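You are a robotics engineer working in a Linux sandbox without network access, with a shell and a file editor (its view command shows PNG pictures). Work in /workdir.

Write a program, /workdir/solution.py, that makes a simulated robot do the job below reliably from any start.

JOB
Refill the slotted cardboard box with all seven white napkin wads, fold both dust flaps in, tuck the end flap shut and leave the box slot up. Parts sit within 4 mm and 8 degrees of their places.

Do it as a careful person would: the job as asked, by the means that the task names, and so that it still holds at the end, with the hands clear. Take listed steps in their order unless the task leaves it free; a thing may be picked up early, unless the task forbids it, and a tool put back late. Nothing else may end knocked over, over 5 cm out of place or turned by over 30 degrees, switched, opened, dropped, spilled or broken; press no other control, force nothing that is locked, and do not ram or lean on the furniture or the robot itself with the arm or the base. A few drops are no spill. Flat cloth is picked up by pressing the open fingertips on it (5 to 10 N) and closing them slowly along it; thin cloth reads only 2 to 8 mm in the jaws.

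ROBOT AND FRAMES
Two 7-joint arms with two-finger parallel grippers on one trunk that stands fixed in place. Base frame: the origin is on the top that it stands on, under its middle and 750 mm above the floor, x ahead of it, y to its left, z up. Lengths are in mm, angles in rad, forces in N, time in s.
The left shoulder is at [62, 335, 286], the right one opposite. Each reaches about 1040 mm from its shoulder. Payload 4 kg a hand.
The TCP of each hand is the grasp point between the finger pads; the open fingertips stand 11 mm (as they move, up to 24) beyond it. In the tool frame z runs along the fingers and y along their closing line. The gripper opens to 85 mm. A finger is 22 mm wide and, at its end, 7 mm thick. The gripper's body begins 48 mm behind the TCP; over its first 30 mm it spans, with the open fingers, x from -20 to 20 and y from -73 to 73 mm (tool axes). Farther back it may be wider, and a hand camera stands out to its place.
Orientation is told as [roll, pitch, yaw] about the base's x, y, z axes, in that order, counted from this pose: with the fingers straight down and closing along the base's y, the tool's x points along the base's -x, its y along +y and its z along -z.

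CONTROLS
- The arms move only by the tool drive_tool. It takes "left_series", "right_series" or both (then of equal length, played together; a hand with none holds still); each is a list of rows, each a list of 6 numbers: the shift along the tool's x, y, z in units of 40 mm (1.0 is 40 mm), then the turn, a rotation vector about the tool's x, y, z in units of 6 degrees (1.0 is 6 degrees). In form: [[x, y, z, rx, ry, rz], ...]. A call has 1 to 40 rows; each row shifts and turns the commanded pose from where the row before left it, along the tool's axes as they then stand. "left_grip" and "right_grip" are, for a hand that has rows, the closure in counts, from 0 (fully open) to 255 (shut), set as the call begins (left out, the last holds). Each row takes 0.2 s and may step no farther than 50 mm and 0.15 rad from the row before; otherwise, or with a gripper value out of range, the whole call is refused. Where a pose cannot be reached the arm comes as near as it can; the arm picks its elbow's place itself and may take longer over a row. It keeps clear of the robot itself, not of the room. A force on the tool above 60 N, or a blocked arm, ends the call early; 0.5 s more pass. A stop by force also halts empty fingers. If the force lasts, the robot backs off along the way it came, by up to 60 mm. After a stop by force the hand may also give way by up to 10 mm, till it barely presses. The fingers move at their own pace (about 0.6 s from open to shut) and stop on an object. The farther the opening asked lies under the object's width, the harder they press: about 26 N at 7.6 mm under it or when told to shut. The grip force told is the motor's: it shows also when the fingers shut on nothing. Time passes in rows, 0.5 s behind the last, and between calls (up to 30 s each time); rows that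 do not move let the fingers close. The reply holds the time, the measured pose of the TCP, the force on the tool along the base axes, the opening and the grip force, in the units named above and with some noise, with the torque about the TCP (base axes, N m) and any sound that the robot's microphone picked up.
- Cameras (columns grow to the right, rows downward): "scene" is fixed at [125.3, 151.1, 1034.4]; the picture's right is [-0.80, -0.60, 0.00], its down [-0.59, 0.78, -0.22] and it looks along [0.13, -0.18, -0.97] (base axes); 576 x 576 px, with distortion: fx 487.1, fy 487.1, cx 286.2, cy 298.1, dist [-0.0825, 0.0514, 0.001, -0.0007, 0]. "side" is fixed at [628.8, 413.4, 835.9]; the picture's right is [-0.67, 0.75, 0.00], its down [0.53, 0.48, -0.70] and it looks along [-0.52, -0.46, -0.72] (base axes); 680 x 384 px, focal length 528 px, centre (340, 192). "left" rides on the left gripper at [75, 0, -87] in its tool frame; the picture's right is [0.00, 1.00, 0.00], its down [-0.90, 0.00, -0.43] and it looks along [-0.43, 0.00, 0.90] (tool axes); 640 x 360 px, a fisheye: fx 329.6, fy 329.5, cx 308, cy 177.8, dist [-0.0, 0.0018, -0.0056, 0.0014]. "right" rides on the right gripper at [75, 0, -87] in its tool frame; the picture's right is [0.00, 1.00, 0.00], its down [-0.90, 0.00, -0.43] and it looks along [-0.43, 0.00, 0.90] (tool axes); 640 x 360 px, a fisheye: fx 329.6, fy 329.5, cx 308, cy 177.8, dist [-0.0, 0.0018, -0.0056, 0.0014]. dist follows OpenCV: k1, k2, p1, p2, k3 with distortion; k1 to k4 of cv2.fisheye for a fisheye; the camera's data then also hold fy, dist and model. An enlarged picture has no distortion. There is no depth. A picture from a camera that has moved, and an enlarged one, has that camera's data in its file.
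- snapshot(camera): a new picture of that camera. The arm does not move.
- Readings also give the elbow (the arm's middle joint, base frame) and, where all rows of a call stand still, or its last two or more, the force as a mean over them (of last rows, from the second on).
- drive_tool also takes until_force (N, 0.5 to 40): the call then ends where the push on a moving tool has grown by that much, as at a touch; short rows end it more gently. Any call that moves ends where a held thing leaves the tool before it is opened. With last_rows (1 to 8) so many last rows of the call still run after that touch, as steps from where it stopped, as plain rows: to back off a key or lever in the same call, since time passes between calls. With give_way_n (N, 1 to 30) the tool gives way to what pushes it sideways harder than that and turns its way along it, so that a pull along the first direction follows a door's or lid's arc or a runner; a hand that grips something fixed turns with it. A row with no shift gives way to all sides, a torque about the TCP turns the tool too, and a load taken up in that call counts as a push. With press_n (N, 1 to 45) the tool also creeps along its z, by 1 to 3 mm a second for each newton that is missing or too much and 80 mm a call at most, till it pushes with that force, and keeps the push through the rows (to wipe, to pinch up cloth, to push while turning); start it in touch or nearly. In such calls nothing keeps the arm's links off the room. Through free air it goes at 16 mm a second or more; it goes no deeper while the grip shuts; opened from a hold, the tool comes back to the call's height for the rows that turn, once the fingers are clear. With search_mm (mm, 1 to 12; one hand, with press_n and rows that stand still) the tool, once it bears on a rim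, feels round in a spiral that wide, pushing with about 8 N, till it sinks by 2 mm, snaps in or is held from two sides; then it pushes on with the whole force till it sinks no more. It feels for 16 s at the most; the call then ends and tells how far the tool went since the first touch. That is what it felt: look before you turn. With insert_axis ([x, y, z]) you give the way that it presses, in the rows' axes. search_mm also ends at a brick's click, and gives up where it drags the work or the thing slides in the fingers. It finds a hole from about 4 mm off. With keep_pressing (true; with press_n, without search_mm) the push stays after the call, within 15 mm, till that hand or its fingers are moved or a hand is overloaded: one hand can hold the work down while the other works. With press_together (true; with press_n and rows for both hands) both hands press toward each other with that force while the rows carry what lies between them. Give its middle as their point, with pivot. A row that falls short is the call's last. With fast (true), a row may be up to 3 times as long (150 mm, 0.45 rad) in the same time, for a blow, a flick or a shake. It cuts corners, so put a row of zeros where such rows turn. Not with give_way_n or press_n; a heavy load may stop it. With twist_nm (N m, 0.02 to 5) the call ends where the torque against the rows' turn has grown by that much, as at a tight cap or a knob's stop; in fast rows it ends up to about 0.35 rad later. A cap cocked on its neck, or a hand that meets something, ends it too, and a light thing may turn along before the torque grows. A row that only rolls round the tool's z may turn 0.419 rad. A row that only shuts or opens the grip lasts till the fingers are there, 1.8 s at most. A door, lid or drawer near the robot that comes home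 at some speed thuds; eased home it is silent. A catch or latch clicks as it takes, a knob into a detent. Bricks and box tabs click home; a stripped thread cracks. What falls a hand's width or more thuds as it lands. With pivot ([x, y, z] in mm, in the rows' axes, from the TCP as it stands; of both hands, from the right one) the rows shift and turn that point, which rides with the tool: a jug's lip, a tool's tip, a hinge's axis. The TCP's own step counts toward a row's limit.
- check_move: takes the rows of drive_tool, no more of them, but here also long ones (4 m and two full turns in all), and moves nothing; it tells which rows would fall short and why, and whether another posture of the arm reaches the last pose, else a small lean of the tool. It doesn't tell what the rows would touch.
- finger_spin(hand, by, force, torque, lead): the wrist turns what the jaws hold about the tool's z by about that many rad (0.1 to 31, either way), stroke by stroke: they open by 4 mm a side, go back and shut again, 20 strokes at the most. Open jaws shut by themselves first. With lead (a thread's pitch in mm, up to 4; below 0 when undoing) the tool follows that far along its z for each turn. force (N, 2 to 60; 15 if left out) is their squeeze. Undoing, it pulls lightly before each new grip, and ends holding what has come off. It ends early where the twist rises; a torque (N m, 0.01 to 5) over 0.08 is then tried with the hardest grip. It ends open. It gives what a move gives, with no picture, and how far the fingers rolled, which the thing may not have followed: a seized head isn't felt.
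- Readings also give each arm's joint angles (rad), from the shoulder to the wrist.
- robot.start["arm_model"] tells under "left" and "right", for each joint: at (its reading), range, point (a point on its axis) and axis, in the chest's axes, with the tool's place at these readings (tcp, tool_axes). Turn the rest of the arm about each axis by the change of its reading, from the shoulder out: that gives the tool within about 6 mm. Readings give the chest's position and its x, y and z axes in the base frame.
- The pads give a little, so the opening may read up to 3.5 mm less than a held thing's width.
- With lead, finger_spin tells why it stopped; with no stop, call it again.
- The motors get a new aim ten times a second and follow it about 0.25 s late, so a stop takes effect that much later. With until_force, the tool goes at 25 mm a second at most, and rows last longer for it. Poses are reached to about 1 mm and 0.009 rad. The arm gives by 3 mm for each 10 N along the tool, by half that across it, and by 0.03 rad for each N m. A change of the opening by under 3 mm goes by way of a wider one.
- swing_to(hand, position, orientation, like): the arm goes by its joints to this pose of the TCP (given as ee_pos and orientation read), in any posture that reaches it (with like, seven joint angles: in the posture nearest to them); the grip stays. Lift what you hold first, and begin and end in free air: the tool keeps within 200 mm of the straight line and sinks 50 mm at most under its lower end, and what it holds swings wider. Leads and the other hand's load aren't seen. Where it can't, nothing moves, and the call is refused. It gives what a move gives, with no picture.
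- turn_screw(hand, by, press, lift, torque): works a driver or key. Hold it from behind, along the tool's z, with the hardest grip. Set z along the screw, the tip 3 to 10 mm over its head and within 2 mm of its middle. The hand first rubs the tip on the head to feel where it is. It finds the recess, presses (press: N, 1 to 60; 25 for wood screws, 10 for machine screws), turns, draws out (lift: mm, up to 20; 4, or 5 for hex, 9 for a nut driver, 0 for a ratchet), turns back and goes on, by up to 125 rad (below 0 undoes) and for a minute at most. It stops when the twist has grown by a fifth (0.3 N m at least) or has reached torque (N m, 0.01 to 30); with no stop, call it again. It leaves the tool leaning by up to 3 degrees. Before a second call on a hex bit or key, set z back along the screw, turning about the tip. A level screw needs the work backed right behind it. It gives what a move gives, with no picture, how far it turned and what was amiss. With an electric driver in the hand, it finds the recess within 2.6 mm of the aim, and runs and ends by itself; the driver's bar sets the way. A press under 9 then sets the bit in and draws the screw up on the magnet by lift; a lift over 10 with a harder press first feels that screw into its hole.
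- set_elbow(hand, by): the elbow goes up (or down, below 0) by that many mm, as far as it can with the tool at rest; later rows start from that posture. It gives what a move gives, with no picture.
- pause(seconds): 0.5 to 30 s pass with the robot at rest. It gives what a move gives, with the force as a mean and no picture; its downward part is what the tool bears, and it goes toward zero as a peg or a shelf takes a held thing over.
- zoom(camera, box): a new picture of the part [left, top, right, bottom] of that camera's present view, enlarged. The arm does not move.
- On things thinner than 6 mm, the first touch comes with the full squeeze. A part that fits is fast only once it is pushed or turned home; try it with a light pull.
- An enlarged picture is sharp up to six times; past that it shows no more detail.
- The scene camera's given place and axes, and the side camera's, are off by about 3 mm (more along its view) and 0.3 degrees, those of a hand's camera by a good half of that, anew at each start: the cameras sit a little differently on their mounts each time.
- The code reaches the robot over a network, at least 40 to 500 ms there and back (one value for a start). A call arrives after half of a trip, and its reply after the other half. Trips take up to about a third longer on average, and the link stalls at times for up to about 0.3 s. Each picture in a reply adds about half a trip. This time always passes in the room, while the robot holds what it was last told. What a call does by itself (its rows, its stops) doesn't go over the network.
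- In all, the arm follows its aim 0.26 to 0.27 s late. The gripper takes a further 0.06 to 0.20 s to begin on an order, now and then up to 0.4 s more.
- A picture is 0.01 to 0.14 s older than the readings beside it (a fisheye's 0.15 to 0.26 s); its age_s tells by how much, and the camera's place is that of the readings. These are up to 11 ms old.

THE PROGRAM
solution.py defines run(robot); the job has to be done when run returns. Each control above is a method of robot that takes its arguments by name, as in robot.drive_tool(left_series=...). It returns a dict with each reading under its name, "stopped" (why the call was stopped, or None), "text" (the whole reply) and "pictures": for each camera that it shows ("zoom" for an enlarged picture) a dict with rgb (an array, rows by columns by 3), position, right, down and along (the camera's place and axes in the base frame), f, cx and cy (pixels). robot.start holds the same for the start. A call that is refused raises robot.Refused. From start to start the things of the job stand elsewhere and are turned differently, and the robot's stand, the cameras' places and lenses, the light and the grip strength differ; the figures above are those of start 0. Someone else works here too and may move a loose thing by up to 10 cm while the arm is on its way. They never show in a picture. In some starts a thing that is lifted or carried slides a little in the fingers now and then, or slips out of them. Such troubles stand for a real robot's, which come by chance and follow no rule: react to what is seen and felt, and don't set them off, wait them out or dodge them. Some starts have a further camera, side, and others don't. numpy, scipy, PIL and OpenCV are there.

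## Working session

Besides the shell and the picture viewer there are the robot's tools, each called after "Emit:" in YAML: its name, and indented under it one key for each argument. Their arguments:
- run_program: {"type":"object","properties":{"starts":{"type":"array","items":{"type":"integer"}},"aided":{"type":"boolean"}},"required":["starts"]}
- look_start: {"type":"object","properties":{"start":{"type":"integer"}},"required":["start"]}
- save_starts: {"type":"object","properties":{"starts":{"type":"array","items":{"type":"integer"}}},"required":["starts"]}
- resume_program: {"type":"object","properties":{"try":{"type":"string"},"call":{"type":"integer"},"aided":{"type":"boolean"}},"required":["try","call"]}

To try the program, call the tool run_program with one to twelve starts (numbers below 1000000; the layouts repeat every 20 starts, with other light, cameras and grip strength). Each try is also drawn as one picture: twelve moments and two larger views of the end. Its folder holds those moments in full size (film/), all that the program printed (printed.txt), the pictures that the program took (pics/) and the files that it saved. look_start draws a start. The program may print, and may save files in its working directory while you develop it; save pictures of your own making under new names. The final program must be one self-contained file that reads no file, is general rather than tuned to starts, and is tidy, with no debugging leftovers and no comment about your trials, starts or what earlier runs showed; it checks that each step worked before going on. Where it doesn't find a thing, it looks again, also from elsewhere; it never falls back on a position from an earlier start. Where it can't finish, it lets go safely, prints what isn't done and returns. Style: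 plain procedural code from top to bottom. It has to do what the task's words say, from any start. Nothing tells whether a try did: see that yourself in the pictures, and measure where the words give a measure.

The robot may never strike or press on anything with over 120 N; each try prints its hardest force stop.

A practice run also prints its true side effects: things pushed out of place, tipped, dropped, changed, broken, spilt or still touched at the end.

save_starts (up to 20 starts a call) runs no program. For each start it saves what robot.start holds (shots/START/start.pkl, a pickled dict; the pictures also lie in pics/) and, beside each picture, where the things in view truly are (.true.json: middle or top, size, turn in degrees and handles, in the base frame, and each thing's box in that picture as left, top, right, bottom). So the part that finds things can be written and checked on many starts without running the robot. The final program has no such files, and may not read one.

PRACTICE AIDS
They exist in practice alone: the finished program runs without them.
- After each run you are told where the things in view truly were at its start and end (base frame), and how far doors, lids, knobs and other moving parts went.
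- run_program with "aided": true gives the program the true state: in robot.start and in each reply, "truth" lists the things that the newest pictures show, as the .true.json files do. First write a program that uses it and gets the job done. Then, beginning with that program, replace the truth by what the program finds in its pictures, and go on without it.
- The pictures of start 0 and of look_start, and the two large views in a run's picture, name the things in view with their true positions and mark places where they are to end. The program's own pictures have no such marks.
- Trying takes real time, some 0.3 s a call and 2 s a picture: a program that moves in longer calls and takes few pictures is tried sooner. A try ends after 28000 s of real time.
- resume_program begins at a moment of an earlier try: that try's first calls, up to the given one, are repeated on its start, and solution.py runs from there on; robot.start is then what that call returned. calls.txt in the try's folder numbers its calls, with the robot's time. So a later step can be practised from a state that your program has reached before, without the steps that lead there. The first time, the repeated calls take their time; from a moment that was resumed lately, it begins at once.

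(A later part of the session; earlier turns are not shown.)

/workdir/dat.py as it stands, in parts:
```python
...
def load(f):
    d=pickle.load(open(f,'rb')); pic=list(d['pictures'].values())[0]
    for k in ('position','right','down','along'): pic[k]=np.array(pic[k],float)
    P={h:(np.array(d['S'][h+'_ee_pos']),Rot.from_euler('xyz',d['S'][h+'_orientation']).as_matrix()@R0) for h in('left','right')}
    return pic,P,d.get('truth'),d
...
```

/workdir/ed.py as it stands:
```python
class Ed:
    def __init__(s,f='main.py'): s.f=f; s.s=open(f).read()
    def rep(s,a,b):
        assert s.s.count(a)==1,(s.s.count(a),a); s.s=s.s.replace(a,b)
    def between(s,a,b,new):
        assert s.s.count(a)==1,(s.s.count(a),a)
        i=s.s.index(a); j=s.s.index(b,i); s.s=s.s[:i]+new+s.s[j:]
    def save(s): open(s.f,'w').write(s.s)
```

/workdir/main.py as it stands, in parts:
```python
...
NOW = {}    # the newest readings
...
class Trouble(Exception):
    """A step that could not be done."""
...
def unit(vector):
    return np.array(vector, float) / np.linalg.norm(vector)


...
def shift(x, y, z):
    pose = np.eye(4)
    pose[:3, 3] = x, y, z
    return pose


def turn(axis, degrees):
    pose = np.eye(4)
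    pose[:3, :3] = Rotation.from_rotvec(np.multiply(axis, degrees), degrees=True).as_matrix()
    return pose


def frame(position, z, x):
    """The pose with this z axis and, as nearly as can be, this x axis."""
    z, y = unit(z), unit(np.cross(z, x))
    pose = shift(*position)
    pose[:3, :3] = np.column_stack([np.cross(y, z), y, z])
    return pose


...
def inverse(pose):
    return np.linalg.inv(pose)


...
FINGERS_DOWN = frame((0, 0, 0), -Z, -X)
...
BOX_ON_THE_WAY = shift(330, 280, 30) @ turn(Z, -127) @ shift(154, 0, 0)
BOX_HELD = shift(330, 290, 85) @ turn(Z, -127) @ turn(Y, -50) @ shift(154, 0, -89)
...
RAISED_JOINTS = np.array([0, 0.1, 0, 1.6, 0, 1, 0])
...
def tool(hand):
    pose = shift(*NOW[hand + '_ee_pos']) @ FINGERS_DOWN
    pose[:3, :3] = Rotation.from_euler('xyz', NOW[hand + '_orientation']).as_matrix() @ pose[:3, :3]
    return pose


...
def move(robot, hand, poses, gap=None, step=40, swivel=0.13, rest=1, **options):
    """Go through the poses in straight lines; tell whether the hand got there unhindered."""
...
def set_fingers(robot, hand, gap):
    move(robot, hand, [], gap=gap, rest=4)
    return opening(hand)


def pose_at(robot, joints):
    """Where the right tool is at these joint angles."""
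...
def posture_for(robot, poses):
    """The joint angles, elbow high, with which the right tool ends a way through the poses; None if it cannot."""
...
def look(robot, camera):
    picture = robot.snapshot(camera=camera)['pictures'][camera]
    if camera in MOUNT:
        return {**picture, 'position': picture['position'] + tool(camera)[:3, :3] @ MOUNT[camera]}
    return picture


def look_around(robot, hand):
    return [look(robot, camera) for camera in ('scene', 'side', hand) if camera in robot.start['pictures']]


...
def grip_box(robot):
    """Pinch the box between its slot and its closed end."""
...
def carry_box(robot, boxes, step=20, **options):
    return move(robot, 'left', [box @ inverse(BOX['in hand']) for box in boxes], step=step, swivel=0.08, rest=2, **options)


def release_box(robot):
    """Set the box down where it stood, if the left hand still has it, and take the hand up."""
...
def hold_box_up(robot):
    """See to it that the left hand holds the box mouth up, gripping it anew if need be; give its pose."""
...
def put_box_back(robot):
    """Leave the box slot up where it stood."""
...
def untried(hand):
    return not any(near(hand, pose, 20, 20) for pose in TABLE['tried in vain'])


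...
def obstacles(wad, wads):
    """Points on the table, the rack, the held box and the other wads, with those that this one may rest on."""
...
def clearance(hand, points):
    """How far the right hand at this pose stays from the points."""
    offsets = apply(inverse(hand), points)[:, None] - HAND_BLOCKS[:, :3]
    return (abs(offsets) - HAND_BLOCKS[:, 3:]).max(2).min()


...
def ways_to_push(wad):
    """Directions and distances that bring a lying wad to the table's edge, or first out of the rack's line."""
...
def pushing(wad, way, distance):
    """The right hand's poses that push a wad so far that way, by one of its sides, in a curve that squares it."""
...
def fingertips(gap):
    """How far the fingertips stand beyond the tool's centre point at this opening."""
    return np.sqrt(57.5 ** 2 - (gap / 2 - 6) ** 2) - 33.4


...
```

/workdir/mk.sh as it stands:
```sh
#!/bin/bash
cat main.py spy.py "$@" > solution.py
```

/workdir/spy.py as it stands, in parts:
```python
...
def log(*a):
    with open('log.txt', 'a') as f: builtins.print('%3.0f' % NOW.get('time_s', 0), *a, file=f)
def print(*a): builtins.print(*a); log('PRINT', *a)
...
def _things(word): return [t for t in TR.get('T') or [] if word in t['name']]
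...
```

View /workdir/runs/037_start35/film.png

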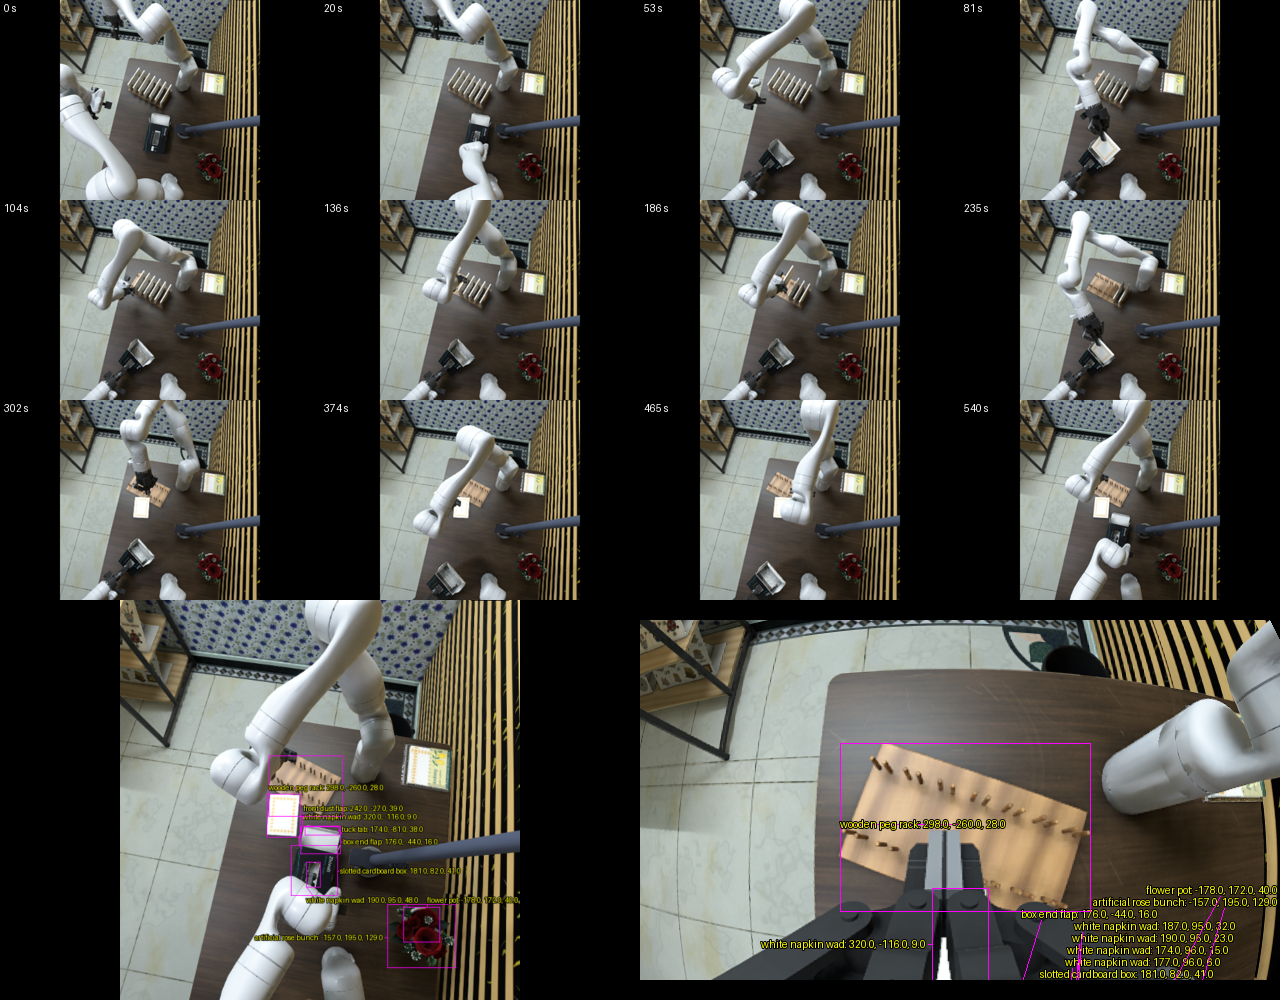

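```bash
cd /workdir && cat runs/037_start36/log.txt | cut -c1-330; cat runs/037_start36/calls.txt | head -60 | cut -c1-200; ls runs/037_start36
```

```text
 14 #11 calibrate_camera [0.1 1.  1.6]
 21 #16 grip_box c [-0.2 -0.9  0. ] hinge [ 0.9 -0.1  0. ]
 21 #17 hold_box_up l [289. 239. 120.] F [ 0.1 -0.2  0.6] gap 0.0  stopped in row 11 (left hand): the held thing left the tool; the commanded pose is now the measured one 
 38 #28 grip_box c [0.3 3.4 0. ] hinge [0.6 2.6 0. ]
 38 #29 hold_box_up l [308. 243. 122.] F [-0.1  0.2 -0.3] gap 48.2 [-2.8 -0.2 -3.   2.3 -0.   0.6  3.1]  left hand out of reach, approached as far as the arm can: row 7 (row 7: joint 3, 7 at its end (1 is at the sho
 40 #31 hold_box_up l [309. 244. 122.] F [-0.8  0.8 -0.9] gap 48.2 [-2.8 -0.2 -3.   2.3  0.   0.6  3.1]  left hand out of reach, approached as far as the arm can: row 1 (row 1: joint 3, 7 at its end (1 is at the sho
 41 #33 hold_box_up l [310. 246. 122.] F [-0.3  0.4 -0.2] gap 48.2 [-2.8 -0.2 -3.   2.3  0.   0.6  3.1]  left hand out of reach, approached as far as the arm can: row 1 (row 1: joint 3, 7 at its end (1 is at the sho
 42 #35 hold_box_up l [310. 246. 122.] F [-0.6  0.7  0.3] gap 48.2 [-2.8 -0.2 -3.   2.3  0.1  0.6  3.1]  left hand out of reach, approached as far as the arm can: row 1 (row 1: joint 3, 7 at its end (1 is at the sho
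 44 #37 hold_box_up l [311. 247. 121.] F [ 0.4  0.6 -0.3] gap 48.2 [-2.8 -0.2 -3.   2.3  0.1  0.6  3.1]  left hand out of reach, approached as far as the arm can: row 1 (row 1: joint 3, 7 at its end (1 is at the sho
 45 #39 hold_box_up l [312. 248. 121.] F [ 0.4  0.2 -0.1] gap 48.2 [-2.7 -0.2 -3.   2.3  0.1  0.6  3.1]  left hand out of reach, approached as far as the arm can: row 1 (row 1: joint 3, 7 at its end (1 is at the sho
 46 #41 hold_box_up l [330. 255. 130.] F [-0.9 -0.1 -1.4] gap 48.2 [-2.8 -0.2 -3.   2.3  0.1  0.6  3.1]  left hand out of reach, approached as far as the arm can: row 3 (row 3: joint 3, 7 at its end (1 is at the sho
 48 PRINT Stopped: the box could not be held up. Not done: filling the box, folding the dust flaps, tucking the end flap, leaving the box slot up.
 48 FAILED ['fill_box', 'hold_box_up']
 66 #50 put_wad_back gap 85.2
 78 END bo 68 fr 104 re 104 tu 45
1 0.1 s snapshot
2 0.4 s snapshot
3 0.7 s snapshot
4 4.1 s drive_tool
5 4.2 s snapshot
6 4.6 s snapshot
7 6.8 s drive_tool
8 6.9 s snapshot
9 10.9 s drive_tool
10 11.1 s snapshot
11 14.5 s drive_tool
12 16.2 s drive_tool
13 16.4 s snapshot
14 19.4 s drive_tool
15 21.3 s drive_tool
16 21.5 s snapshot
17 24.4 s drive_tool
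18 27.4 s drive_tool
19 27.5 s snapshot
20 27.8 s snapshot
21 28.1 s snapshot
22 30.2 s drive_tool
23 30.4 s snapshot
24 32.5 s drive_tool
25 32.6 s snapshot
26 35.6 s drive_tool
27 37.5 s drive_tool
28 37.7 s snapshot
29 39.9 s drive_tool
30 40.1 s snapshot
31 41.1 s drive_tool
32 41.3 s snapshot
33 42.3 s drive_tool
34 42.5 s snapshot
35 43.5 s drive_tool
36 43.7 s snapshot
37 44.8 s drive_tool
38 44.9 s snapshot
39 46.0 s drive_tool
40 46.1 s snapshot
41 47.6 s drive_tool
42 47.7 s snapshot
43 48.0 s snapshot
44 48.3 s snapshot
45 49.5 s drive_tool
46 51.8 s swing_to
47 54.0 s swing_to
48 62.8 s drive_tool
49 63.7 s drive_tool
50 66.1 s swing_to
51 69.2 s drive_tool
52 69.4 s snapshot
53 72.6 s drive_tool
54 75.1 s drive_tool
55 77.8 s drive_tool
calls.txt
d001_find_box_scene.pkl
d002_find_box_side.pkl
d003_find_box_left.pkl
d005_find_box_left.pkl
d006_calibrate_camera_left.pkl
d008_calibrate_camera_left.pkl
d010_calibrate_camera_left.pkl
d013_find_box_left.pkl
d016_grip_box_left.pkl
d019_find_box_scene.pkl
d020_find_box_side.pkl
d021_find_box_left.pkl
d023_find_box_left.pkl
d025_find_box_left.pkl
d028_grip_box_left.pkl
d030_held_box_left.pkl
d032_held_box_left.pkl
d034_held_box_left.pkl
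d036_held_box_left.pkl
d038_held_box_left.pkl
d040_held_box_left.pkl
d042_let_go_left.pkl
d043_let_go_right.pkl
d044_let_go_scene.pkl
d052_held_box_left.pkl
film
film.png
log.txt
pics
printed.txt
solution.py
```

View /workdir/runs/037_start36/film.png

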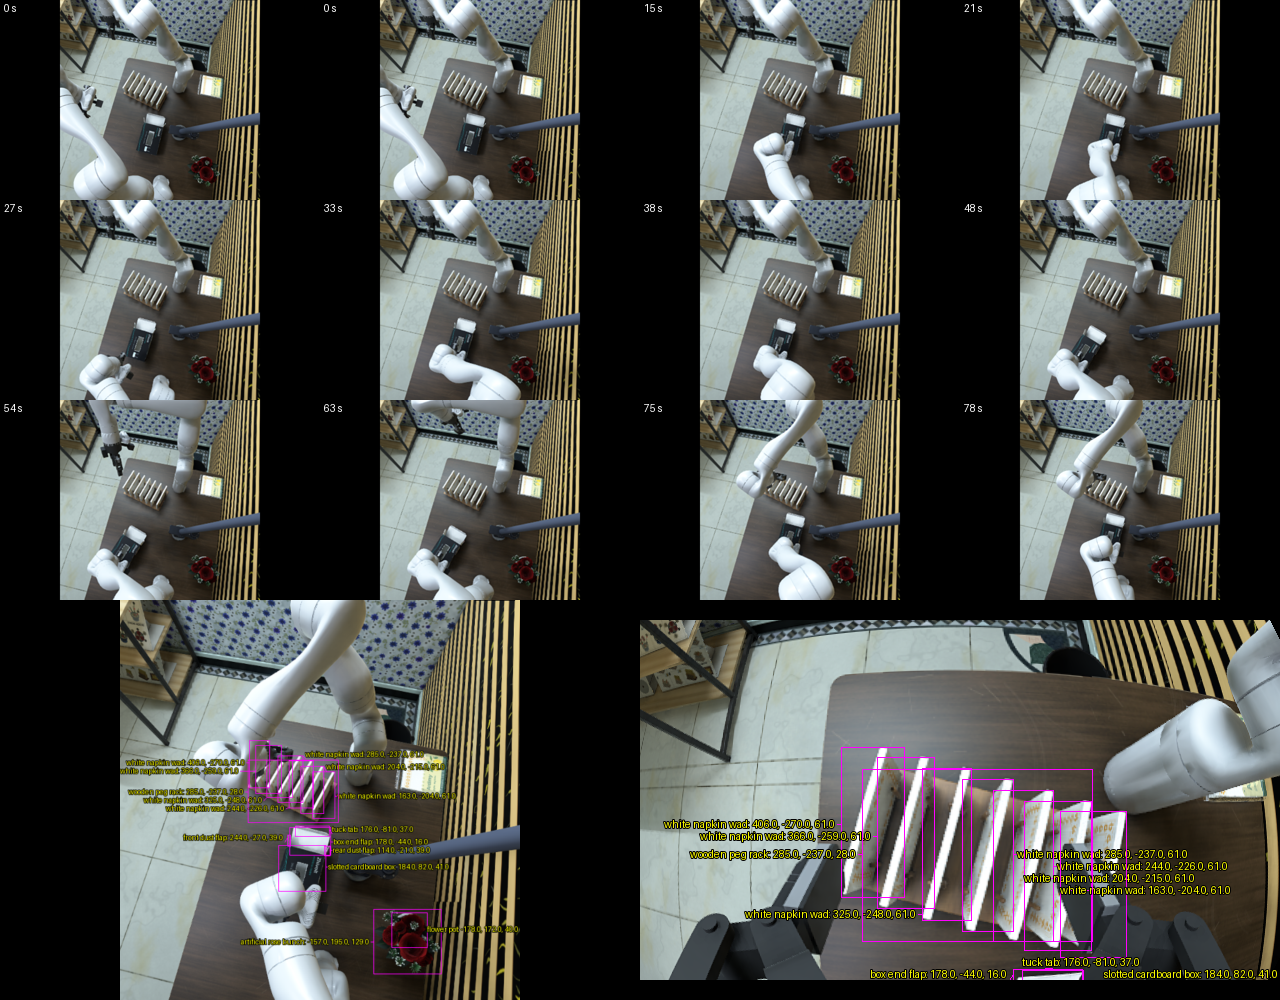

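```bash
cd /workdir && cat > t18.py <<'EOF'
import pickle,glob,re,numpy as np
np.set_printoptions(precision=2,suppress=True,linewidth=200)
seen={}
for d in sorted(glob.glob('runs/0[23]*_start*')):
    s=int(d.split('start')[1])
    fs=sorted(glob.glob(d+'/d001_*'))
    if fs:
        S=pickle.load(open(fs[0],'rb'))['S']
        g=sorted(glob.glob(d+'/d*grip_box*')); h=sorted(glob.glob(d+'/d*held_box*'))
        seen[s]=(np.array(S['left_joint angles']),np.array(S['left_ee_pos']).round(),np.array(S['right_joint angles']),[np.array(pickle.load(open(f[0],'rb'))['S']['left_joint angles']) for f in (g,h) if f])
for s in sorted(seen): print(s,*seen[s][:2],'|',*seen[s][3])
print()
for f in sorted(glob.glob('runs/037_start36/d0*left*')):
    S=pickle.load(open(f,'rb'))['S']; print(f[17:],np.array(S['left_joint angles']),np.array(S['left_ee_pos']).round(),np.array(S['left_elbow']).round())
p=pickle.load(open('shots/0/start.pkl','rb'))
print(p['arm_model']['left']['range'])
EOF
python t18.py
```

```text
0 [ 0.34  0.75 -0.34  0.91  0.23  1.52  2.53] [584.  56. 271.] | [ 0.72  0.27 -0.3   2.51  0.21  0.39  1.97] [-1.06  1.59 -1.55  1.86  0.73  1.45  3.05]
1 [ 0.61  0.54 -0.18  0.91  0.09  1.7   2.38] [460.  -8. 381.] | [ 0.88  0.26 -0.12  2.52  0.08  0.36  2.11] [-1.06  1.59 -1.55  1.86  0.73  1.45  3.06]
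2 [ 0.62  0.52 -0.15  0.93  0.07  1.7   2.4 ] [460.  -2. 381.] | [ 0.91  0.26 -0.07  2.51  0.06  0.37  2.14] [-1.07  1.59 -1.54  1.87  0.73  1.44  3.06]
3 [ 0.48  0.23 -0.28  1.44  0.06  1.48  2.38] [369.  72. 359.] | [ 0.71  0.31 -0.13  2.42  0.1   0.41  2.25] [-1.07  1.59 -1.54  1.87  0.73  1.44  3.06]
4 [ 0.55  0.43 -0.12  1.12  0.05  1.59  2.48] [458.  46. 365.] | [ 0.9   0.26 -0.09  2.52  0.07  0.36  2.13] [-1.07  1.59 -1.55  1.86  0.73  1.44  3.06]
5 [ 0.63  0.57 -0.2   0.85  0.11  1.73  2.35] [459. -24. 381.] | [ 0.87  0.26 -0.13  2.51  0.09  0.37  2.11] [-1.05  1.71 -1.69  1.86  0.82  1.56  2.94]
12 [ 0.46  0.69 -0.27  0.9   0.17  1.57  2.47] [543.  17. 304.] | [ 0.74  0.37 -0.24  2.3   0.18  0.48  2.07]
13 [ 0.36  0.4  -0.34  1.16  0.13  1.6   2.47] [453.  77. 376.] | [ 0.73  0.28 -0.29  2.51  0.21  0.38  1.98] [-1.07  1.58 -1.55  1.87  0.73  1.44  3.06]
15 [ 0.79  0.56  0.13  0.88 -0.07  1.71  2.45] [459. -30. 373.] | [ 1.1   0.26  0.14  2.52 -0.1   0.36  2.32] [-1.06  1.59 -1.54  1.86  0.73  1.44  3.06]
16 [ 0.75  0.54  0.07  0.94 -0.04  1.66  2.45] [459. -19. 365.] | [ 1.05  0.25  0.09  2.52 -0.06  0.37  2.26] [-1.07  1.6  -1.55  1.86  0.73  1.45  3.06]
18 [ 0.47  0.71 -0.3   0.85  0.19  1.6   2.45] [543.   8. 309.] | [ 0.76  0.27 -0.26  2.51  0.2   0.38  1.98] [-1.07  1.59 -1.55  1.87  0.73  1.44  3.05]
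19 [ 0.55  0.72 -0.14  0.78  0.09  1.64  2.49] [543.  -7. 317.] | [ 0.8   0.36 -0.15  2.31  0.12  0.48  2.13] [-1.07  1.59 -1.55  1.86  0.73  1.45  3.05]
20 [ 0.27  0.43 -0.45  1.42  0.19  1.33  2.41] [452.  82. 288.] | [ 0.67  0.28 -0.35  2.51  0.25  0.37  1.94] [-1.06  1.59 -1.55  1.85  0.73  1.45  3.06]
21 [ 0.77  0.59  0.05  0.81 -0.03  1.75  2.41] [458. -39. 381.] | [ 1.05  0.26  0.09  2.52 -0.07  0.37  2.27] [-1.07  1.59 -1.55  1.87  0.74  1.44  3.06]
22 [ 0.46  0.69 -0.27  0.93  0.17  1.54  2.46] [543.  14. 292.] | [ 0.77  0.27 -0.25  2.51  0.19  0.38  1.98] [-1.07  1.6  -1.55  1.86  0.73  1.45  3.06]
23 [ 0.36  0.39 -0.33  1.27  0.13  1.5   2.47] [453.  79. 343.] | [ 0.64  0.33 -0.21  2.42  0.17  0.41  2.18] [-1.07  1.59 -1.54  1.87  0.73  1.43  3.05]
24 [ 0.39  0.66 -0.35  0.94  0.21  1.57  2.48] [542.  39. 312.] | [ 0.74  0.28 -0.27  2.51  0.21  0.37  1.98] [-1.07  1.58 -1.54  1.87  0.73  1.44  3.06]
25 [ 0.47  0.7  -0.28  0.86  0.18  1.59  2.46] [543.   8. 307.] | [ 0.8   0.26 -0.23  2.5   0.15  0.4   2.02] [-1.07  1.6  -1.55  1.85  0.73  1.46  3.06]
26 [ 0.63  0.58 -0.23  0.83  0.13  1.74  2.33] [459. -30. 381.] | [ 0.79  0.37 -0.17  2.31  0.12  0.47  2.13] [-1.06  1.6  -1.55  1.85  0.73  1.46  3.05]
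27 [ 0.19  0.42 -0.53  1.44  0.21  1.34  2.41] [450.  95. 291.] | [ 0.52  0.33 -0.35  2.42  0.27  0.43  2.08] [-1.07  1.59 -1.54  1.86  0.73  1.45  3.06]
28 [ 0.65  0.48 -0.04  1.05  0.02  1.61  2.46] [460.  16. 361.] | [ 0.97  0.26 -0.01  2.52  0.01  0.36  2.19] [-1.07  1.59 -1.54  1.86  0.73  1.44  3.06]
29 [ 0.75  0.56  0.06  0.87 -0.03  1.72  2.44] [459. -23. 381.] | [ 0.96  0.36  0.05  2.32 -0.05  0.47  2.31] [-1.06  1.59 -1.55  1.86  0.73  1.45  3.06]
30 [ 0.8   0.57  0.13  0.88 -0.07  1.7   2.45] [459. -34. 370.] | [ 1.11  0.26  0.15  2.52 -0.1   0.38  2.31] [-1.07  1.6  -1.55  1.86  0.73  1.45  3.06]
31 [ 0.21  0.36 -0.46  1.39  0.16  1.42  2.48] [446. 110. 325.] | [ 0.71  0.28 -0.33  2.52  0.28  0.37  1.89] [-1.08  1.59 -1.54  1.87  0.73  1.43  3.06]
32 [ 0.64  0.59 -0.23  0.82  0.13  1.74  2.33] [458. -34. 381.] | [ 0.79  0.36 -0.17  2.31  0.13  0.49  2.11] [-1.07  1.59 -1.55  1.86  0.73  1.45  3.06]
33 [ 0.28  0.63 -0.45  1.08  0.26  1.49  2.47] [539.  69. 293.] | [ 0.67  0.28 -0.37  2.5   0.27  0.4   1.9 ] [-1.07  1.59 -1.55  1.86  0.73  1.45  3.05]
34 [ 0.64  0.58 -0.2   0.84  0.11  1.73  2.35] [459. -29. 381.] | [ 0.81  0.36 -0.14  2.31  0.11  0.47  2.13] [-1.07  1.59 -1.55  1.86  0.73  1.45  3.06]
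35 [ 0.49  0.54 -0.41  0.93  0.21  1.7   2.32] [460.   1. 381.] | [ 0.76  0.27 -0.27  2.51  0.2   0.38  1.98] [-1.07  1.59 -1.55  1.87  0.73  1.44  3.05]
36 [ 0.56  0.5  -0.22  0.97  0.1   1.68  2.4 ] [460.  12. 381.] | [ 0.83  0.27 -0.16  2.51  0.11  0.37  2.1 ] [-2.75 -0.23 -3.    2.34 -0.02  0.57  3.08]
37 [ 0.45  0.68 -0.27  0.87  0.17  1.62  2.48] [543.  24. 321.] | [ 0.77  0.26 -0.25  2.51  0.16  0.38  2.01] [-1.06  1.6  -1.55  1.85  0.73  1.46  3.06]
38 [ 0.42  0.41 -0.28  1.12  0.11  1.62  2.47] [455.  68. 381.] | [ 0.82  0.27 -0.2   2.5   0.15  0.38  2.02] [-1.07  1.58 -1.54  1.87  0.73  1.44  3.06]
39 [ 0.82  0.65  0.08  0.7  -0.05  1.79  2.38] [455. -68. 381.] | [ 0.99  0.36  0.08  2.31 -0.06  0.48  2.32] [-1.07  1.59 -1.55  1.86  0.73  1.44  3.05]

d003_find_box_left.pkl [ 0.56  0.5  -0.22  0.97  0.1   1.68  2.4 ] [460.  12. 381.] [232. 224. 659.]
d005_find_box_left.pkl [ 0.53 -0.01 -0.35  2.24 -0.01  0.92  2.36] [212. 143. 206.] [ 56. 337. 707.]
d006_calibrate_camera_left.pkl [ 0.53 -0.01 -0.35  2.24 -0.01  0.92  2.36] [212. 143. 206.] [ 56. 337. 707.]
d008_calibrate_camera_left.pkl [ 0.76  0.24 -0.47  1.98  0.13  0.95  1.89] [196.  18. 204.] [133. 270. 696.]
d010_calibrate_camera_left.pkl [ 0.86  0.04 -0.32  2.19  0.02  0.92  0.42] [161.  90. 206.] [ 75. 323. 705.]
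d013_find_box_left.pkl [ 0.75  0.12 -0.26  2.43  0.06  0.6   2.12] [182. 145. 134.] [102. 301. 704.]
d016_grip_box_left.pkl [ 0.83  0.27 -0.16  2.51  0.11  0.37  2.1 ] [184. 148.  90.] [137. 255. 692.]
d021_find_box_left.pkl [-1.3   0.12 -1.73  2.15  0.13  1.02  3.  ] [290. 239. 230.] [ 60. 378. 704.]
d023_find_box_left.pkl [-1.28 -0.06 -1.77  2.21 -0.06  0.92  2.77] [262. 192. 204.] [ 39. 307. 705.]
d025_find_box_left.pkl [-1.73 -0.22 -2.13  2.4  -0.31  0.65  3.06] [245. 195. 134.] [ 62. 232. 697.]
d028_grip_box_left.pkl [-2.21 -0.28 -2.65  2.5  -0.33  0.42  3.06] [240. 197.  92.] [119. 223. 689.]
d030_held_box_left.pkl [-2.75 -0.23 -3.    2.34 -0.02  0.57  3.08] [308. 243. 122.] [142. 279. 697.]
d032_held_box_left.pkl [-2.77 -0.23 -3.03  2.34  0.02  0.57  3.06] [309. 244. 122.] [148. 280. 694.]
d034_held_box_left.pkl [-2.77 -0.23 -3.04  2.34  0.04  0.58  3.07] [310. 246. 122.] [144. 280. 692.]
d036_held_box_left.pkl [-2.76 -0.23 -3.04  2.35  0.05  0.56  3.07] [310. 246. 122.] [141. 279. 696.]
d038_held_box_left.pkl [-2.76 -0.23 -3.04  2.34  0.07  0.57  3.08] [311. 247. 121.] [145. 278. 694.]
d040_held_box_left.pkl [-2.74 -0.23 -3.03  2.35  0.1   0.56  3.07] [312. 248. 121.] [142. 272. 696.]
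d042_let_go_left.pkl [-2.76 -0.23 -3.03  2.3   0.12  0.6   3.07] [330. 255. 130.] [146. 278. 695.]
d052_held_box_left.pkl [-1.82 -0.18 -2.62  2.46 -0.18  0.52  2.53] [183. 148. 117.] [ 63. 248. 698.]
[[-3.05433, 3.05433], [-2.19911, 2.19911], [-3.05433, 3.05433], [0.03491, 2.53073], [-3.05433, 3.05433], [-2.04204, 2.04204], [-3.05433, 3.05433]]
```

```bash
cd /workdir && ls; grep -l press_n *.py runs/*/solution.py | head -20; grep -n "press_n" x*.py | head
```

```text
a0.py
a1.py
am.py
dat.py
e1.py
e2.py
e3.py
e4.py
e5.py
e6.py
e7.py
e8.py
e9.py
ed.py
ghost.pkl
kin.py
last.sh
lg.sh
lib.py
main.py
main_v1.py
main_v2.py
main_v3.py
main_v4.py
main_v5.py
mk.sh
mont.py
pics
runs
setup.py
shots
solution.py
spy.py
start0
summ.py
t1.py
t10.py
t11.py
t12.py
t13.py
t14.py
t15.py
t16.py
t17.py
t18.py
t2.py
t3.py
t4.py
t5.py
t6.py
t7.py
t8.py
t9.py
tools.py
v
vis.py
x1.py
x2.py
x3.py
x4.py
x5.py
runs/024_start2/solution.py
runs/025_start2/solution.py
runs/026_start2/solution.py
```

```bash
cd /workdir && for r in 024 025 026; do echo == $r; sed -n '/^def experiment/,$p' runs/${r}_start2/solution.py | cut -c1-220; cut -c1-200 runs/${r}_start2/log.txt | head -40; done
```

```text
== 024
def experiment(robot):
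    NOW.update(robot.start)
    hold_box_up(robot); wads = []
    take_wad(robot, wads)
    TR['all'] = 1
    w = shift(330, 0, 58) @ turn(Z, 90) @ turn(X, 60)
    must_move(robot, 'right', [shift(0, 0, 160) @ w @ WAD_GRIP, w @ WAD_GRIP], step=20)
    set_fingers(robot, 'right', 60)
    must_move(robot, 'right', [tool('right') @ shift(0, 0, -60), shift(0, 150, 0) @ READY], step=20, gap=0)
    look(robot, 'right')
    w = true_wad(robot, (330, 0, 0))
    # drag
    must_move(robot, 'right', [down(w, 0, 0, 60, 60), down(w, 0, 0, 14, 60)], gap=60, step=20)
    move(robot, 'right', [down(w, 0, 0, 0, 60)], step=2, until_force=2)
    move(robot, 'right', [], rest=4, press_n=4)
    h = tool('right')
    move(robot, 'right', [shift(-30, 20, 0) @ h @ turn(Z, 20)], step=4, swivel=0.04, press_n=4)
    must_move(robot, 'right', [shift(0, 0, 60) @ tool('right')])
    w = true_wad(robot, (330, 0, 0))
    # cloth pinch
    must_move(robot, 'right', [down(w, 0, 0, 14, 80)], gap=80, step=20)
    move(robot, 'right', [down(w, 0, 0, 0, 80)], step=2, until_force=2)
    move(robot, 'right', [], rest=5, press_n=8)
    for g in (60, 40, 20, 0): move(robot, 'right', [], gap=g, rest=4, press_n=8)
    must_move(robot, 'right', [shift(0, 0, 60) @ tool('right')], step=10)
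    w = true_wad(robot, (330, 0, 0))
    set_fingers(robot, 'right', 80)
    # corner pinch
    for inset in (22,):
        must_move(robot, 'right', [down(w, -74 + inset * .707, -53 + inset * .707, 40, 80, 45)], gap=80, step=20)
        move(robot, 'right', [down(w, -74 + inset * .707, -53 + inset * .707, 1, 55, 45)], step=3, until_force=3)
        for g in (70, 64, 58, 52): set_fingers(robot, 'right', g)
        true_wad(robot, (330, 0, 0))
        move(robot, 'right', [shift(0, 0, 40) @ tool('right')], step=5)
        true_wad(robot, (330, 0, 0))
 14 #11 calibrate_camera [-1.   0.1 -1.6]
 21 #16 grip_box c [ 0.3 -0.8  0. ] hinge [ 0.3 -0.5  0. ]
 52 #29 experiment r [309.  50.  97.] F [ -5.5 -19.8   7.9] gap 8.4 [ 1.1  1.  -0.5  1.4 -2.3 -1.6 -0.5]  
 57 #30 set_fingers r [308.  50.  97.] F [ -5.3 -18.    7.9] gap 60.4 [ 1.1  1.  -0.5  1.4 -2.3 -1.6 -0.5]  
 59 #31 experiment r [295.  58. 175.] F [-0.9 -0.2  0.5] gap 8.9 [ 1.1  0.9 -0.6  1.3 -2.4 -1.8 -0.3] stopped in row 9 (left hand): the held thing left the tool; the commanded pose is now the measured
 61 FAILED ['experiment', 'must_move'] Trouble('the right arm did not get where it was sent')
 61 #32 run r [294.  58. 174.] F [ 0.4 -0.1  0.1] gap 8.9 [ 1.1  0.9 -0.6  1.3 -2.4 -1.8 -0.3]  
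 61 END bo 56 fr 117 re 117 tu 43
== 025
def experiment(robot):
    NOW.update(robot.start)
    hold_box_up(robot); wads = []; carry_box(robot, [shift(40, 190, 120) @ BOX_HELD]); log(NOW['left_joint angles'], tool('left')[:3, 3])
    take_wad(robot, wads)
    TR['all'] = 1
    w = shift(330, -10, 58) @ turn(Z, 90) @ turn(X, 50)
    must_move(robot, 'right', [shift(0, 0, 160) @ w @ WAD_GRIP, w @ WAD_GRIP], step=20)
    set_fingers(robot, 'right', 60)
    must_move(robot, 'right', [tool('right') @ shift(0, 0, -60), shift(0, 150, 0) @ READY], step=20, gap=0)
    look(robot, 'right')
    w = true_wad(robot, (330, 0, 0))
    # drag
    must_move(robot, 'right', [down(w, 0, 0, 60, 60), down(w, 0, 0, 14, 60)], gap=60, step=20)
    move(robot, 'right', [down(w, 0, 0, 0, 60)], step=2, until_force=2)
    move(robot, 'right', [], rest=4, press_n=4)
    h = tool('right')
    move(robot, 'right', [shift(-30, 20, 0) @ h @ turn(Z, 20)], step=4, swivel=0.04, press_n=4)
    must_move(robot, 'right', [shift(0, 0, 60) @ tool('right')])
    w = true_wad(robot, (330, 0, 0))
    # cloth pinch
    must_move(robot, 'right', [down(w, 0, 0, 14, 80)], gap=80, step=20)
    move(robot, 'right', [down(w, 0, 0, 0, 80)], step=2, until_force=2)
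    move(robot, 'right', [], rest=5, press_n=8)
    for g in (60, 40, 20, 0): move(robot, 'right', [], gap=g, rest=4, press_n=8)
    must_move(robot, 'right', [shift(0, 0, 60) @ tool('right')], step=10)
    w = true_wad(robot, (330, 0, 0))
    set_fingers(robot, 'right', 80)
    # corner pinch
    for inset in (22,):
        must_move(robot, 'right', [down(w, -74 + inset * .707, -53 + inset * .707, 40, 80, 45)], gap=80, step=20)
        move(robot, 'right', [down(w, -74 + inset * .707, -53 + inset * .707, 1, 55, 45)], step=3, until_force=3)
        for g in (70, 64, 58, 52): set_fingers(robot, 'right', g)
        true_wad(robot, (330, 0, 0))
        move(robot, 'right', [shift(0, 0, 40) @ tool('right')], step=5)
        true_wad(robot, (330, 0, 0))
 14 #11 calibrate_camera [-0.9  0.2 -1.7]
 21 #16 grip_box c [-0.4 -0.4  0. ] hinge [0.6 0.4 0. ]
 27 #19 experiment l [361. 440. 181.] F [ 0.5 -0.1 -1.1] gap 48.0 [-1.1  1.6 -1.9  1.5  0.7  2.1  3.1]  left hand out of reach, approached as far as the arm can: row 10 (row 10: joint 6, 7 at its end 
 30 [-1.136, 1.634, -1.936, 1.475, 0.728, 2.051, 3.063] [361.  440.1 180.8]
 54 #30 experiment r [305.  47.  91.] F [0.1 0.1 1. ] gap 8.5 [ 1.2  1.  -0.5  1.4 -2.2 -1.6 -0.6]  
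 60 #31 set_fingers r [305.  47.  91.] F [-1.  -0.4  0.3] gap 59.8 [ 1.2  1.  -0.5  1.4 -2.2 -1.6 -0.6]  
 62 #32 experiment r [281.  72. 117.] F [0.1 0.2 0.5] gap 0.0 [ 1.2  1.  -0.5  1.3 -2.2 -1.7 -0.6]  right hand out of reach, approached as far as the arm can: row 4 (row 4: the arm would meet the othe
 63 FAILED ['experiment', 'must_move'] Trouble('the right arm did not get where it was sent')
 63 #33 run r [282.  72. 117.] F [0.6 0.7 0.1] gap 0.0 [ 1.2  1.  -0.5  1.3 -2.2 -1.7 -0.6]  
 63 END bo 63 fr 110 re 110 tu 45
== 026
def experiment(robot):
    NOW.update(robot.start)
    TR['all'] = 1
    must_move(robot, 'right', [shift(20, -30, 100) @ tool('right'), shift(0, 150, 0) @ READY], step=20, gap=0)
    look(robot, 'right')
    w = true_wad(robot, (330, 0, 0))
    # drag
    must_move(robot, 'right', [down(w, 0, 0, 60, 60), down(w, 0, 0, 14, 60)], gap=60, step=20)
    move(robot, 'right', [down(w, 0, 0, 0, 60)], step=2, until_force=2)
    move(robot, 'right', [], rest=4, press_n=4)
    h = tool('right')
    move(robot, 'right', [shift(-30, 20, 0) @ h @ turn(Z, 20)], step=4, swivel=0.04, press_n=4)
    must_move(robot, 'right', [shift(0, 0, 60) @ tool('right')])
    w = true_wad(robot, (330, 0, 0))
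    # cloth pinch
    must_move(robot, 'right', [down(w, 0, 0, 14, 80)], gap=80, step=20)
    move(robot, 'right', [down(w, 0, 0, 0, 80)], step=2, until_force=2)
    move(robot, 'right', [], rest=5, press_n=8)
    for g in (60, 40, 20, 0): move(robot, 'right', [], gap=g, rest=4, press_n=8)
    must_move(robot, 'right', [shift(0, 0, 60) @ tool('right')], step=10)
    w = true_wad(robot, (330, 0, 0))
    set_fingers(robot, 'right', 80)
    # corner pinch
    for inset in (22,):
        must_move(robot, 'right', [down(w, -74 + inset * .707, -53 + inset * .707, 40, 80, 45)], gap=80, step=20)
        move(robot, 'right', [down(w, -74 + inset * .707, -53 + inset * .707, 1, 55, 45)], step=3, until_force=3)
        for g in (70, 64, 58, 52): set_fingers(robot, 'right', g)
        true_wad(robot, (330, 0, 0))
        move(robot, 'right', [shift(0, 0, 40) @ tool('right')], step=5)
        true_wad(robot, (330, 0, 0))
 63 #1 experiment r [331. -71. 301.] F [ 0.  -0.2 -0.3] gap 0.0 [ 0.6  0.6 -0.7  1.3 -2.6 -1.9  0.3]  
 67 wad [322.0, -1.0, 4.0] 85.0 0
 67 #4 experiment r [323.  -0.  31.] F [-1.1 -0.1 -0.3] gap 60.6 [ 0.5  0.8 -0.6  1.9 -2.4 -0.7 -0.1]  
 71 #5 experiment r [322.  -1.  27.] F [-0.3 -0.7  0.3] gap 60.6 [ 0.5  0.8 -0.6  1.9 -2.4 -0.7 -0.1] stopped in row 5 (right hand): the force on the tool changed by as much as was asked; the commande
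 73 #6 experiment r [322.  -1.  27.] F [-0.6 -1.8  5.7] gap 60.6 [ 0.5  0.8 -0.6  1.9 -2.4 -0.7 -0.1]  
 74 #7 experiment r [292.  19.  27.] F [-0.2 -2.3  5.3] gap 60.7 [ 0.6  0.8 -0.5  1.9 -2.5 -0.6 -0.5]  
 77 #8 experiment r [290.  20.  86.] F [ 0.7 -0.6 -0.2] gap 60.4 [ 0.6  0.7 -0.6  1.9 -2.6 -0.8 -0.4]  
 78 wad [313.0, 5.0, 4.0] 82.0 0
 78 #10 experiment r [314.   3.  27.] F [-0.2  0.3  0.8] gap 80.2 [ 0.5  0.8 -0.6  1.9 -2.4 -0.7 -0.2]  
 80 #11 experiment r [315.   4.  21.] F [ 0.2 -0.3  0.9] gap 80.2 [ 0.5  0.8 -0.6  1.9 -2.4 -0.7 -0.2] stopped in row 6 (right hand): the force on the tool changed by as much as was asked; the command
 82 #12 experiment r [315.   4.  21.] F [-1.4 -1.9  8.9] gap 81.0 [ 0.5  0.8 -0.6  1.9 -2.4 -0.7 -0.2]  
 84 #13 experiment r [315.   5.  27.] F [-0.6  1.3  6.5] gap 60.6 [ 0.5  0.8 -0.6  1.9 -2.4 -0.7 -0.2]  
 85 #14 experiment r [315.   5.  31.] F [-0.6  0.9  8.3] gap 38.7 [ 0.5  0.8 -0.6  1.9 -2.4 -0.7 -0.2]  
 88 #15 experiment r [314.   4.  32.] F [ 0.2 -1.5  0.5] gap 19.3 [ 0.5  0.8 -0.6  1.9 -2.4 -0.7 -0.2] stopped in row 2 (right hand): the held thing left the tool; the commanded pose is now the measur
 89 #16 experiment r [314.   6.  32.] F [-1.3 -0.5  8.9] gap 0.0 [ 0.5  0.8 -0.6  1.9 -2.4 -0.7 -0.2]  
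 91 #17 experiment r [314.   6.  34.] F [-0.6  0.   0.7] gap 0.0 [ 0.5  0.8 -0.6  1.9 -2.4 -0.7 -0.2] stopped in row 2 (right hand): the held thing left the tool; the commanded pose is now the measure
 92 FAILED ['experiment', 'must_move'] Trouble('the right arm did not get where it was sent')
 92 #18 run r [314.   6.  34.] F [ 0.3 -0.1  0.8] gap 0.0 [ 0.5  0.8 -0.6  1.9 -2.4 -0.7 -0.2]  
 92 END bo 63 fr 109 re 109 tu 45
```

```bash
cd /workdir && cat > /tmp/e1.py <<'EOF'
import sys; sys.path.insert(0,'/workdir')
from ed import Ed
e=Ed()
e.between('def pose_at(robot, joints):', 'def posture_for(', '''def pose_at(robot, hand, joints):
    """Where the tool is at these joint angles."""
    arm = robot.start['arm_model'][hand]
    pose = shift(*robot.start['chest position'])
    for angle, at, point, axis in zip(joints, arm['at'], np.array(arm['point']), arm['axis']):
        pose = pose @ shift(*point) @ turn(unit(axis), np.degrees(angle - at)) @ shift(*-point)
    return pose @ frame(arm['tcp'], arm['tool_axes'][2], arm['tool_axes'][0])


def follow(robot, hand, joints):
    """Lead the tool along the way that it takes when the joints turn evenly to these angles."""
    way = [pose_at(robot, hand, stop) for stop in np.linspace(NOW[hand + '_joint angles'], joints, 30)]
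    off = shift(*(tool(hand) - way[0])[:3, 3])
    move(robot, hand, [off @ pose for pose in way[1:]], step=45, swivel=0.14)


def swing(robot, hand, joints):
    """Swing the arm to a posture, in steps so short that it takes no detour."""
    now = np.array(NOW[hand + '_joint angles'])
    for stop in np.linspace(now, joints, int(np.abs(joints - now).max() / 1.1) + 2)[1:]:
        pose = pose_at(robot, hand, stop)
        angles = Rotation.from_matrix(pose[:3, :3] @ FINGERS_DOWN[:3, :3]).as_euler('xyz')
        try:
            NOW.update(robot.swing_to(hand=hand, position=pose[:3, 3].tolist(), orientation=angles.tolist(),
                                      like=stop.tolist()))
        except robot.Refused:
            follow(robot, hand, stop)


def take_posture(robot, joints):
    """Swing the right arm so; a wrist that has far to turn, or has to bend the other way, does so high up."""
    for _ in range(3):
        wrist = np.array(NOW['right_joint angles'][4:])
        if np.abs(wrist - joints[4:]).max() > 1.8 or wrist[1] * joints[5] < 0:
            swing(robot, 'right', np.append(RAISED_JOINTS[:4], wrist))
            follow(robot, 'right', np.append(RAISED_JOINTS[:4], joints[4:]))
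        if np.abs(joints - NOW['right_joint angles'])[4:].max() <= 1.8:
            swing(robot, 'right', joints)
        if np.abs(joints - NOW['right_joint angles']).max() < 0.6:
            return
    raise Trouble('the right arm could not take up its posture')


''')
e.rep("change = inverse(pose) @ pose_at(robot, joints)", "change = inverse(pose) @ pose_at(robot, 'right', joints)")
e.rep("""RAISED_JOINTS = np.array([0, 0.1, 0, 1.6, 0, 1, 0])
""", """RAISED_JOINTS = np.array([0, 0.1, 0, 1.6, 0, 1, 0])
LEFT_JOINTS = np.array([0.4, 0.35, -0.1, 1.55, 0, 1.25, 2.6])           # from here the left arm reaches the box
""")
e.rep("""    pictures = look_around(robot, 'left')
    for lookout in lookouts * 2:
""", """    swing(robot, 'left', LEFT_JOINTS)
    pictures = look_around(robot, 'left')
    for lookout in lookouts * 2:
""")
e.rep("""        if box[2, 3] < 20:
            carry_box(robot, [box @ shift(-15, 15, 8), box @ shift(-45, 60, 30), BOX_ON_THE_WAY, BOX_HELD])
        else:
            carry_box(robot, [BOX_HELD] if box[2, 0] > 0.2 else [BOX_ON_THE_WAY, BOX_HELD])
""", """        way = [box @ shift(-15, 15, 8), box @ shift(-45, 60, 30)] if box[2, 3] < 20 else []
        if not carry_box(robot, [BOX_HELD] if box[2, 0] > 0.2 else way + [BOX_ON_THE_WAY, BOX_HELD]):
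            release_box(robot)
""")
e.rep("""def pushing(wad, way, distance):
""", """def pushing(wad, way, distance, aside):
""")
e.rep("behind = frame((x - 11, 0, fingertips(60)", "behind = frame((x - 11, aside, fingertips(60)")
e.rep("""    for wad, poses in ((wad, pushing(wad, *way)) for wad in fallen for way in ways_to_push(wad)):
        start, points = poses[0], obstacles(wad, fallen)
        if untried(start) and clearance(start, points[points[:, 2] > 0]) > 0:
""", """    pushes = [(wad, pushing(wad, *way, aside)) for wad in fallen for way in ways_to_push(wad) for aside in (0, 22, -22)]
    for wad, poses in pushes:
        start, points = poses[0], obstacles(wad, fallen)
        if untried(start) and all(clearance(start @ shift(0, y, 0), points[points[:, 2] > 0]) > 0 for y in (-14, 14)):
""")
e.save()
EOF
python /tmp/e1.py; cat > t19.py <<'EOF'
exec(open('main.py').read())
import pickle
class R: start=pickle.load(open('shots/0/start.pkl','rb'))
np.set_printoptions(precision=2,suppress=True)
print(pose_at(R,'left',LEFT_JOINTS))
print(pose_at(R,'left',[0.56, 0.5, -0.22, 0.97, 0.1, 1.68, 2.4]))
for j in np.linspace([-1.3,0.12,-1.73,2.15,0.13,1.02,3.],LEFT_JOINTS,5): print(pose_at(R,'left',j)[:3,3])
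for j in np.linspace([-1.82,-0.3,-2.62,2.2,-0.18,0.8,2.53],LEFT_JOINTS,5): print(pose_at(R,'left',j)[:3,3])
EOF
python t19.py
```

```text
[[ -1.    -0.05  -0.02 444.83]
 [ -0.05   1.    -0.03 120.73]
 [  0.02  -0.03  -1.   270.77]
 [  0.     0.     0.     1.  ]]
[[ -1.     0.    -0.   457.73]
 [  0.     1.    -0.    10.76]
 [  0.    -0.    -1.   381.2 ]
 [  0.     0.     0.     1.  ]]
[287.91 239.33 229.38]
[330.   213.83 252.37]
[371.3 188.4 262.9]
[410.63 158.71 265.23]
[444.83 120.73 270.77]
[211.67 107.13 136.21]
[274.78  77.92 238.43]
[328.57  83.64 311.53]
[390.01 104.04 311.88]
[444.83 120.73 270.77]
```

```bash
cd /workdir && cat > x6.py <<'EOF'
def _box(): return [(*np.round(t['centre']).astype(int).tolist(), round(t['yaw']), round(t.get('tilt', -1))) for t in _things('slotted')]
def experiment(robot):
    NOW.update(robot.start)
    rng = np.random.default_rng(int(abs(robot.start['right_ee_pos'][0] * 10 + robot.start['left_ft_force'][0] * 1000)))
    for f in (rng.uniform(0.8, 1.5), rng.uniform(1.5, 2), rng.uniform(2, 2.5), rng.uniform(2.5, 2.99)):
        release_box(robot)
        box = grip_box(robot)
        way = [box, box @ shift(-45, 60, 30), BOX_ON_THE_WAY, BOX_HELD]
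        i = int(f); D = inverse(way[i]) @ way[i + 1]; r = Rotation.from_matrix(D[:3, :3]).as_rotvec(degrees=True)
        carry_box(robot, way[1:i + 1] + [way[i] @ shift(*(f - i) * D[:3, 3]) @ turn(r, f - i)])
        set_fingers(robot, 'left', 85)
        look(robot, 'scene'); log('DROP %.2f' % f, _box(), np.array(NOW['left_joint angles']))
        hold_box_up(robot)
        log('HELD', np.array(NOW['left_joint angles']))
    put_box_back(robot)
EOF
./mk.sh x6.py
```

```text
(no output)
```

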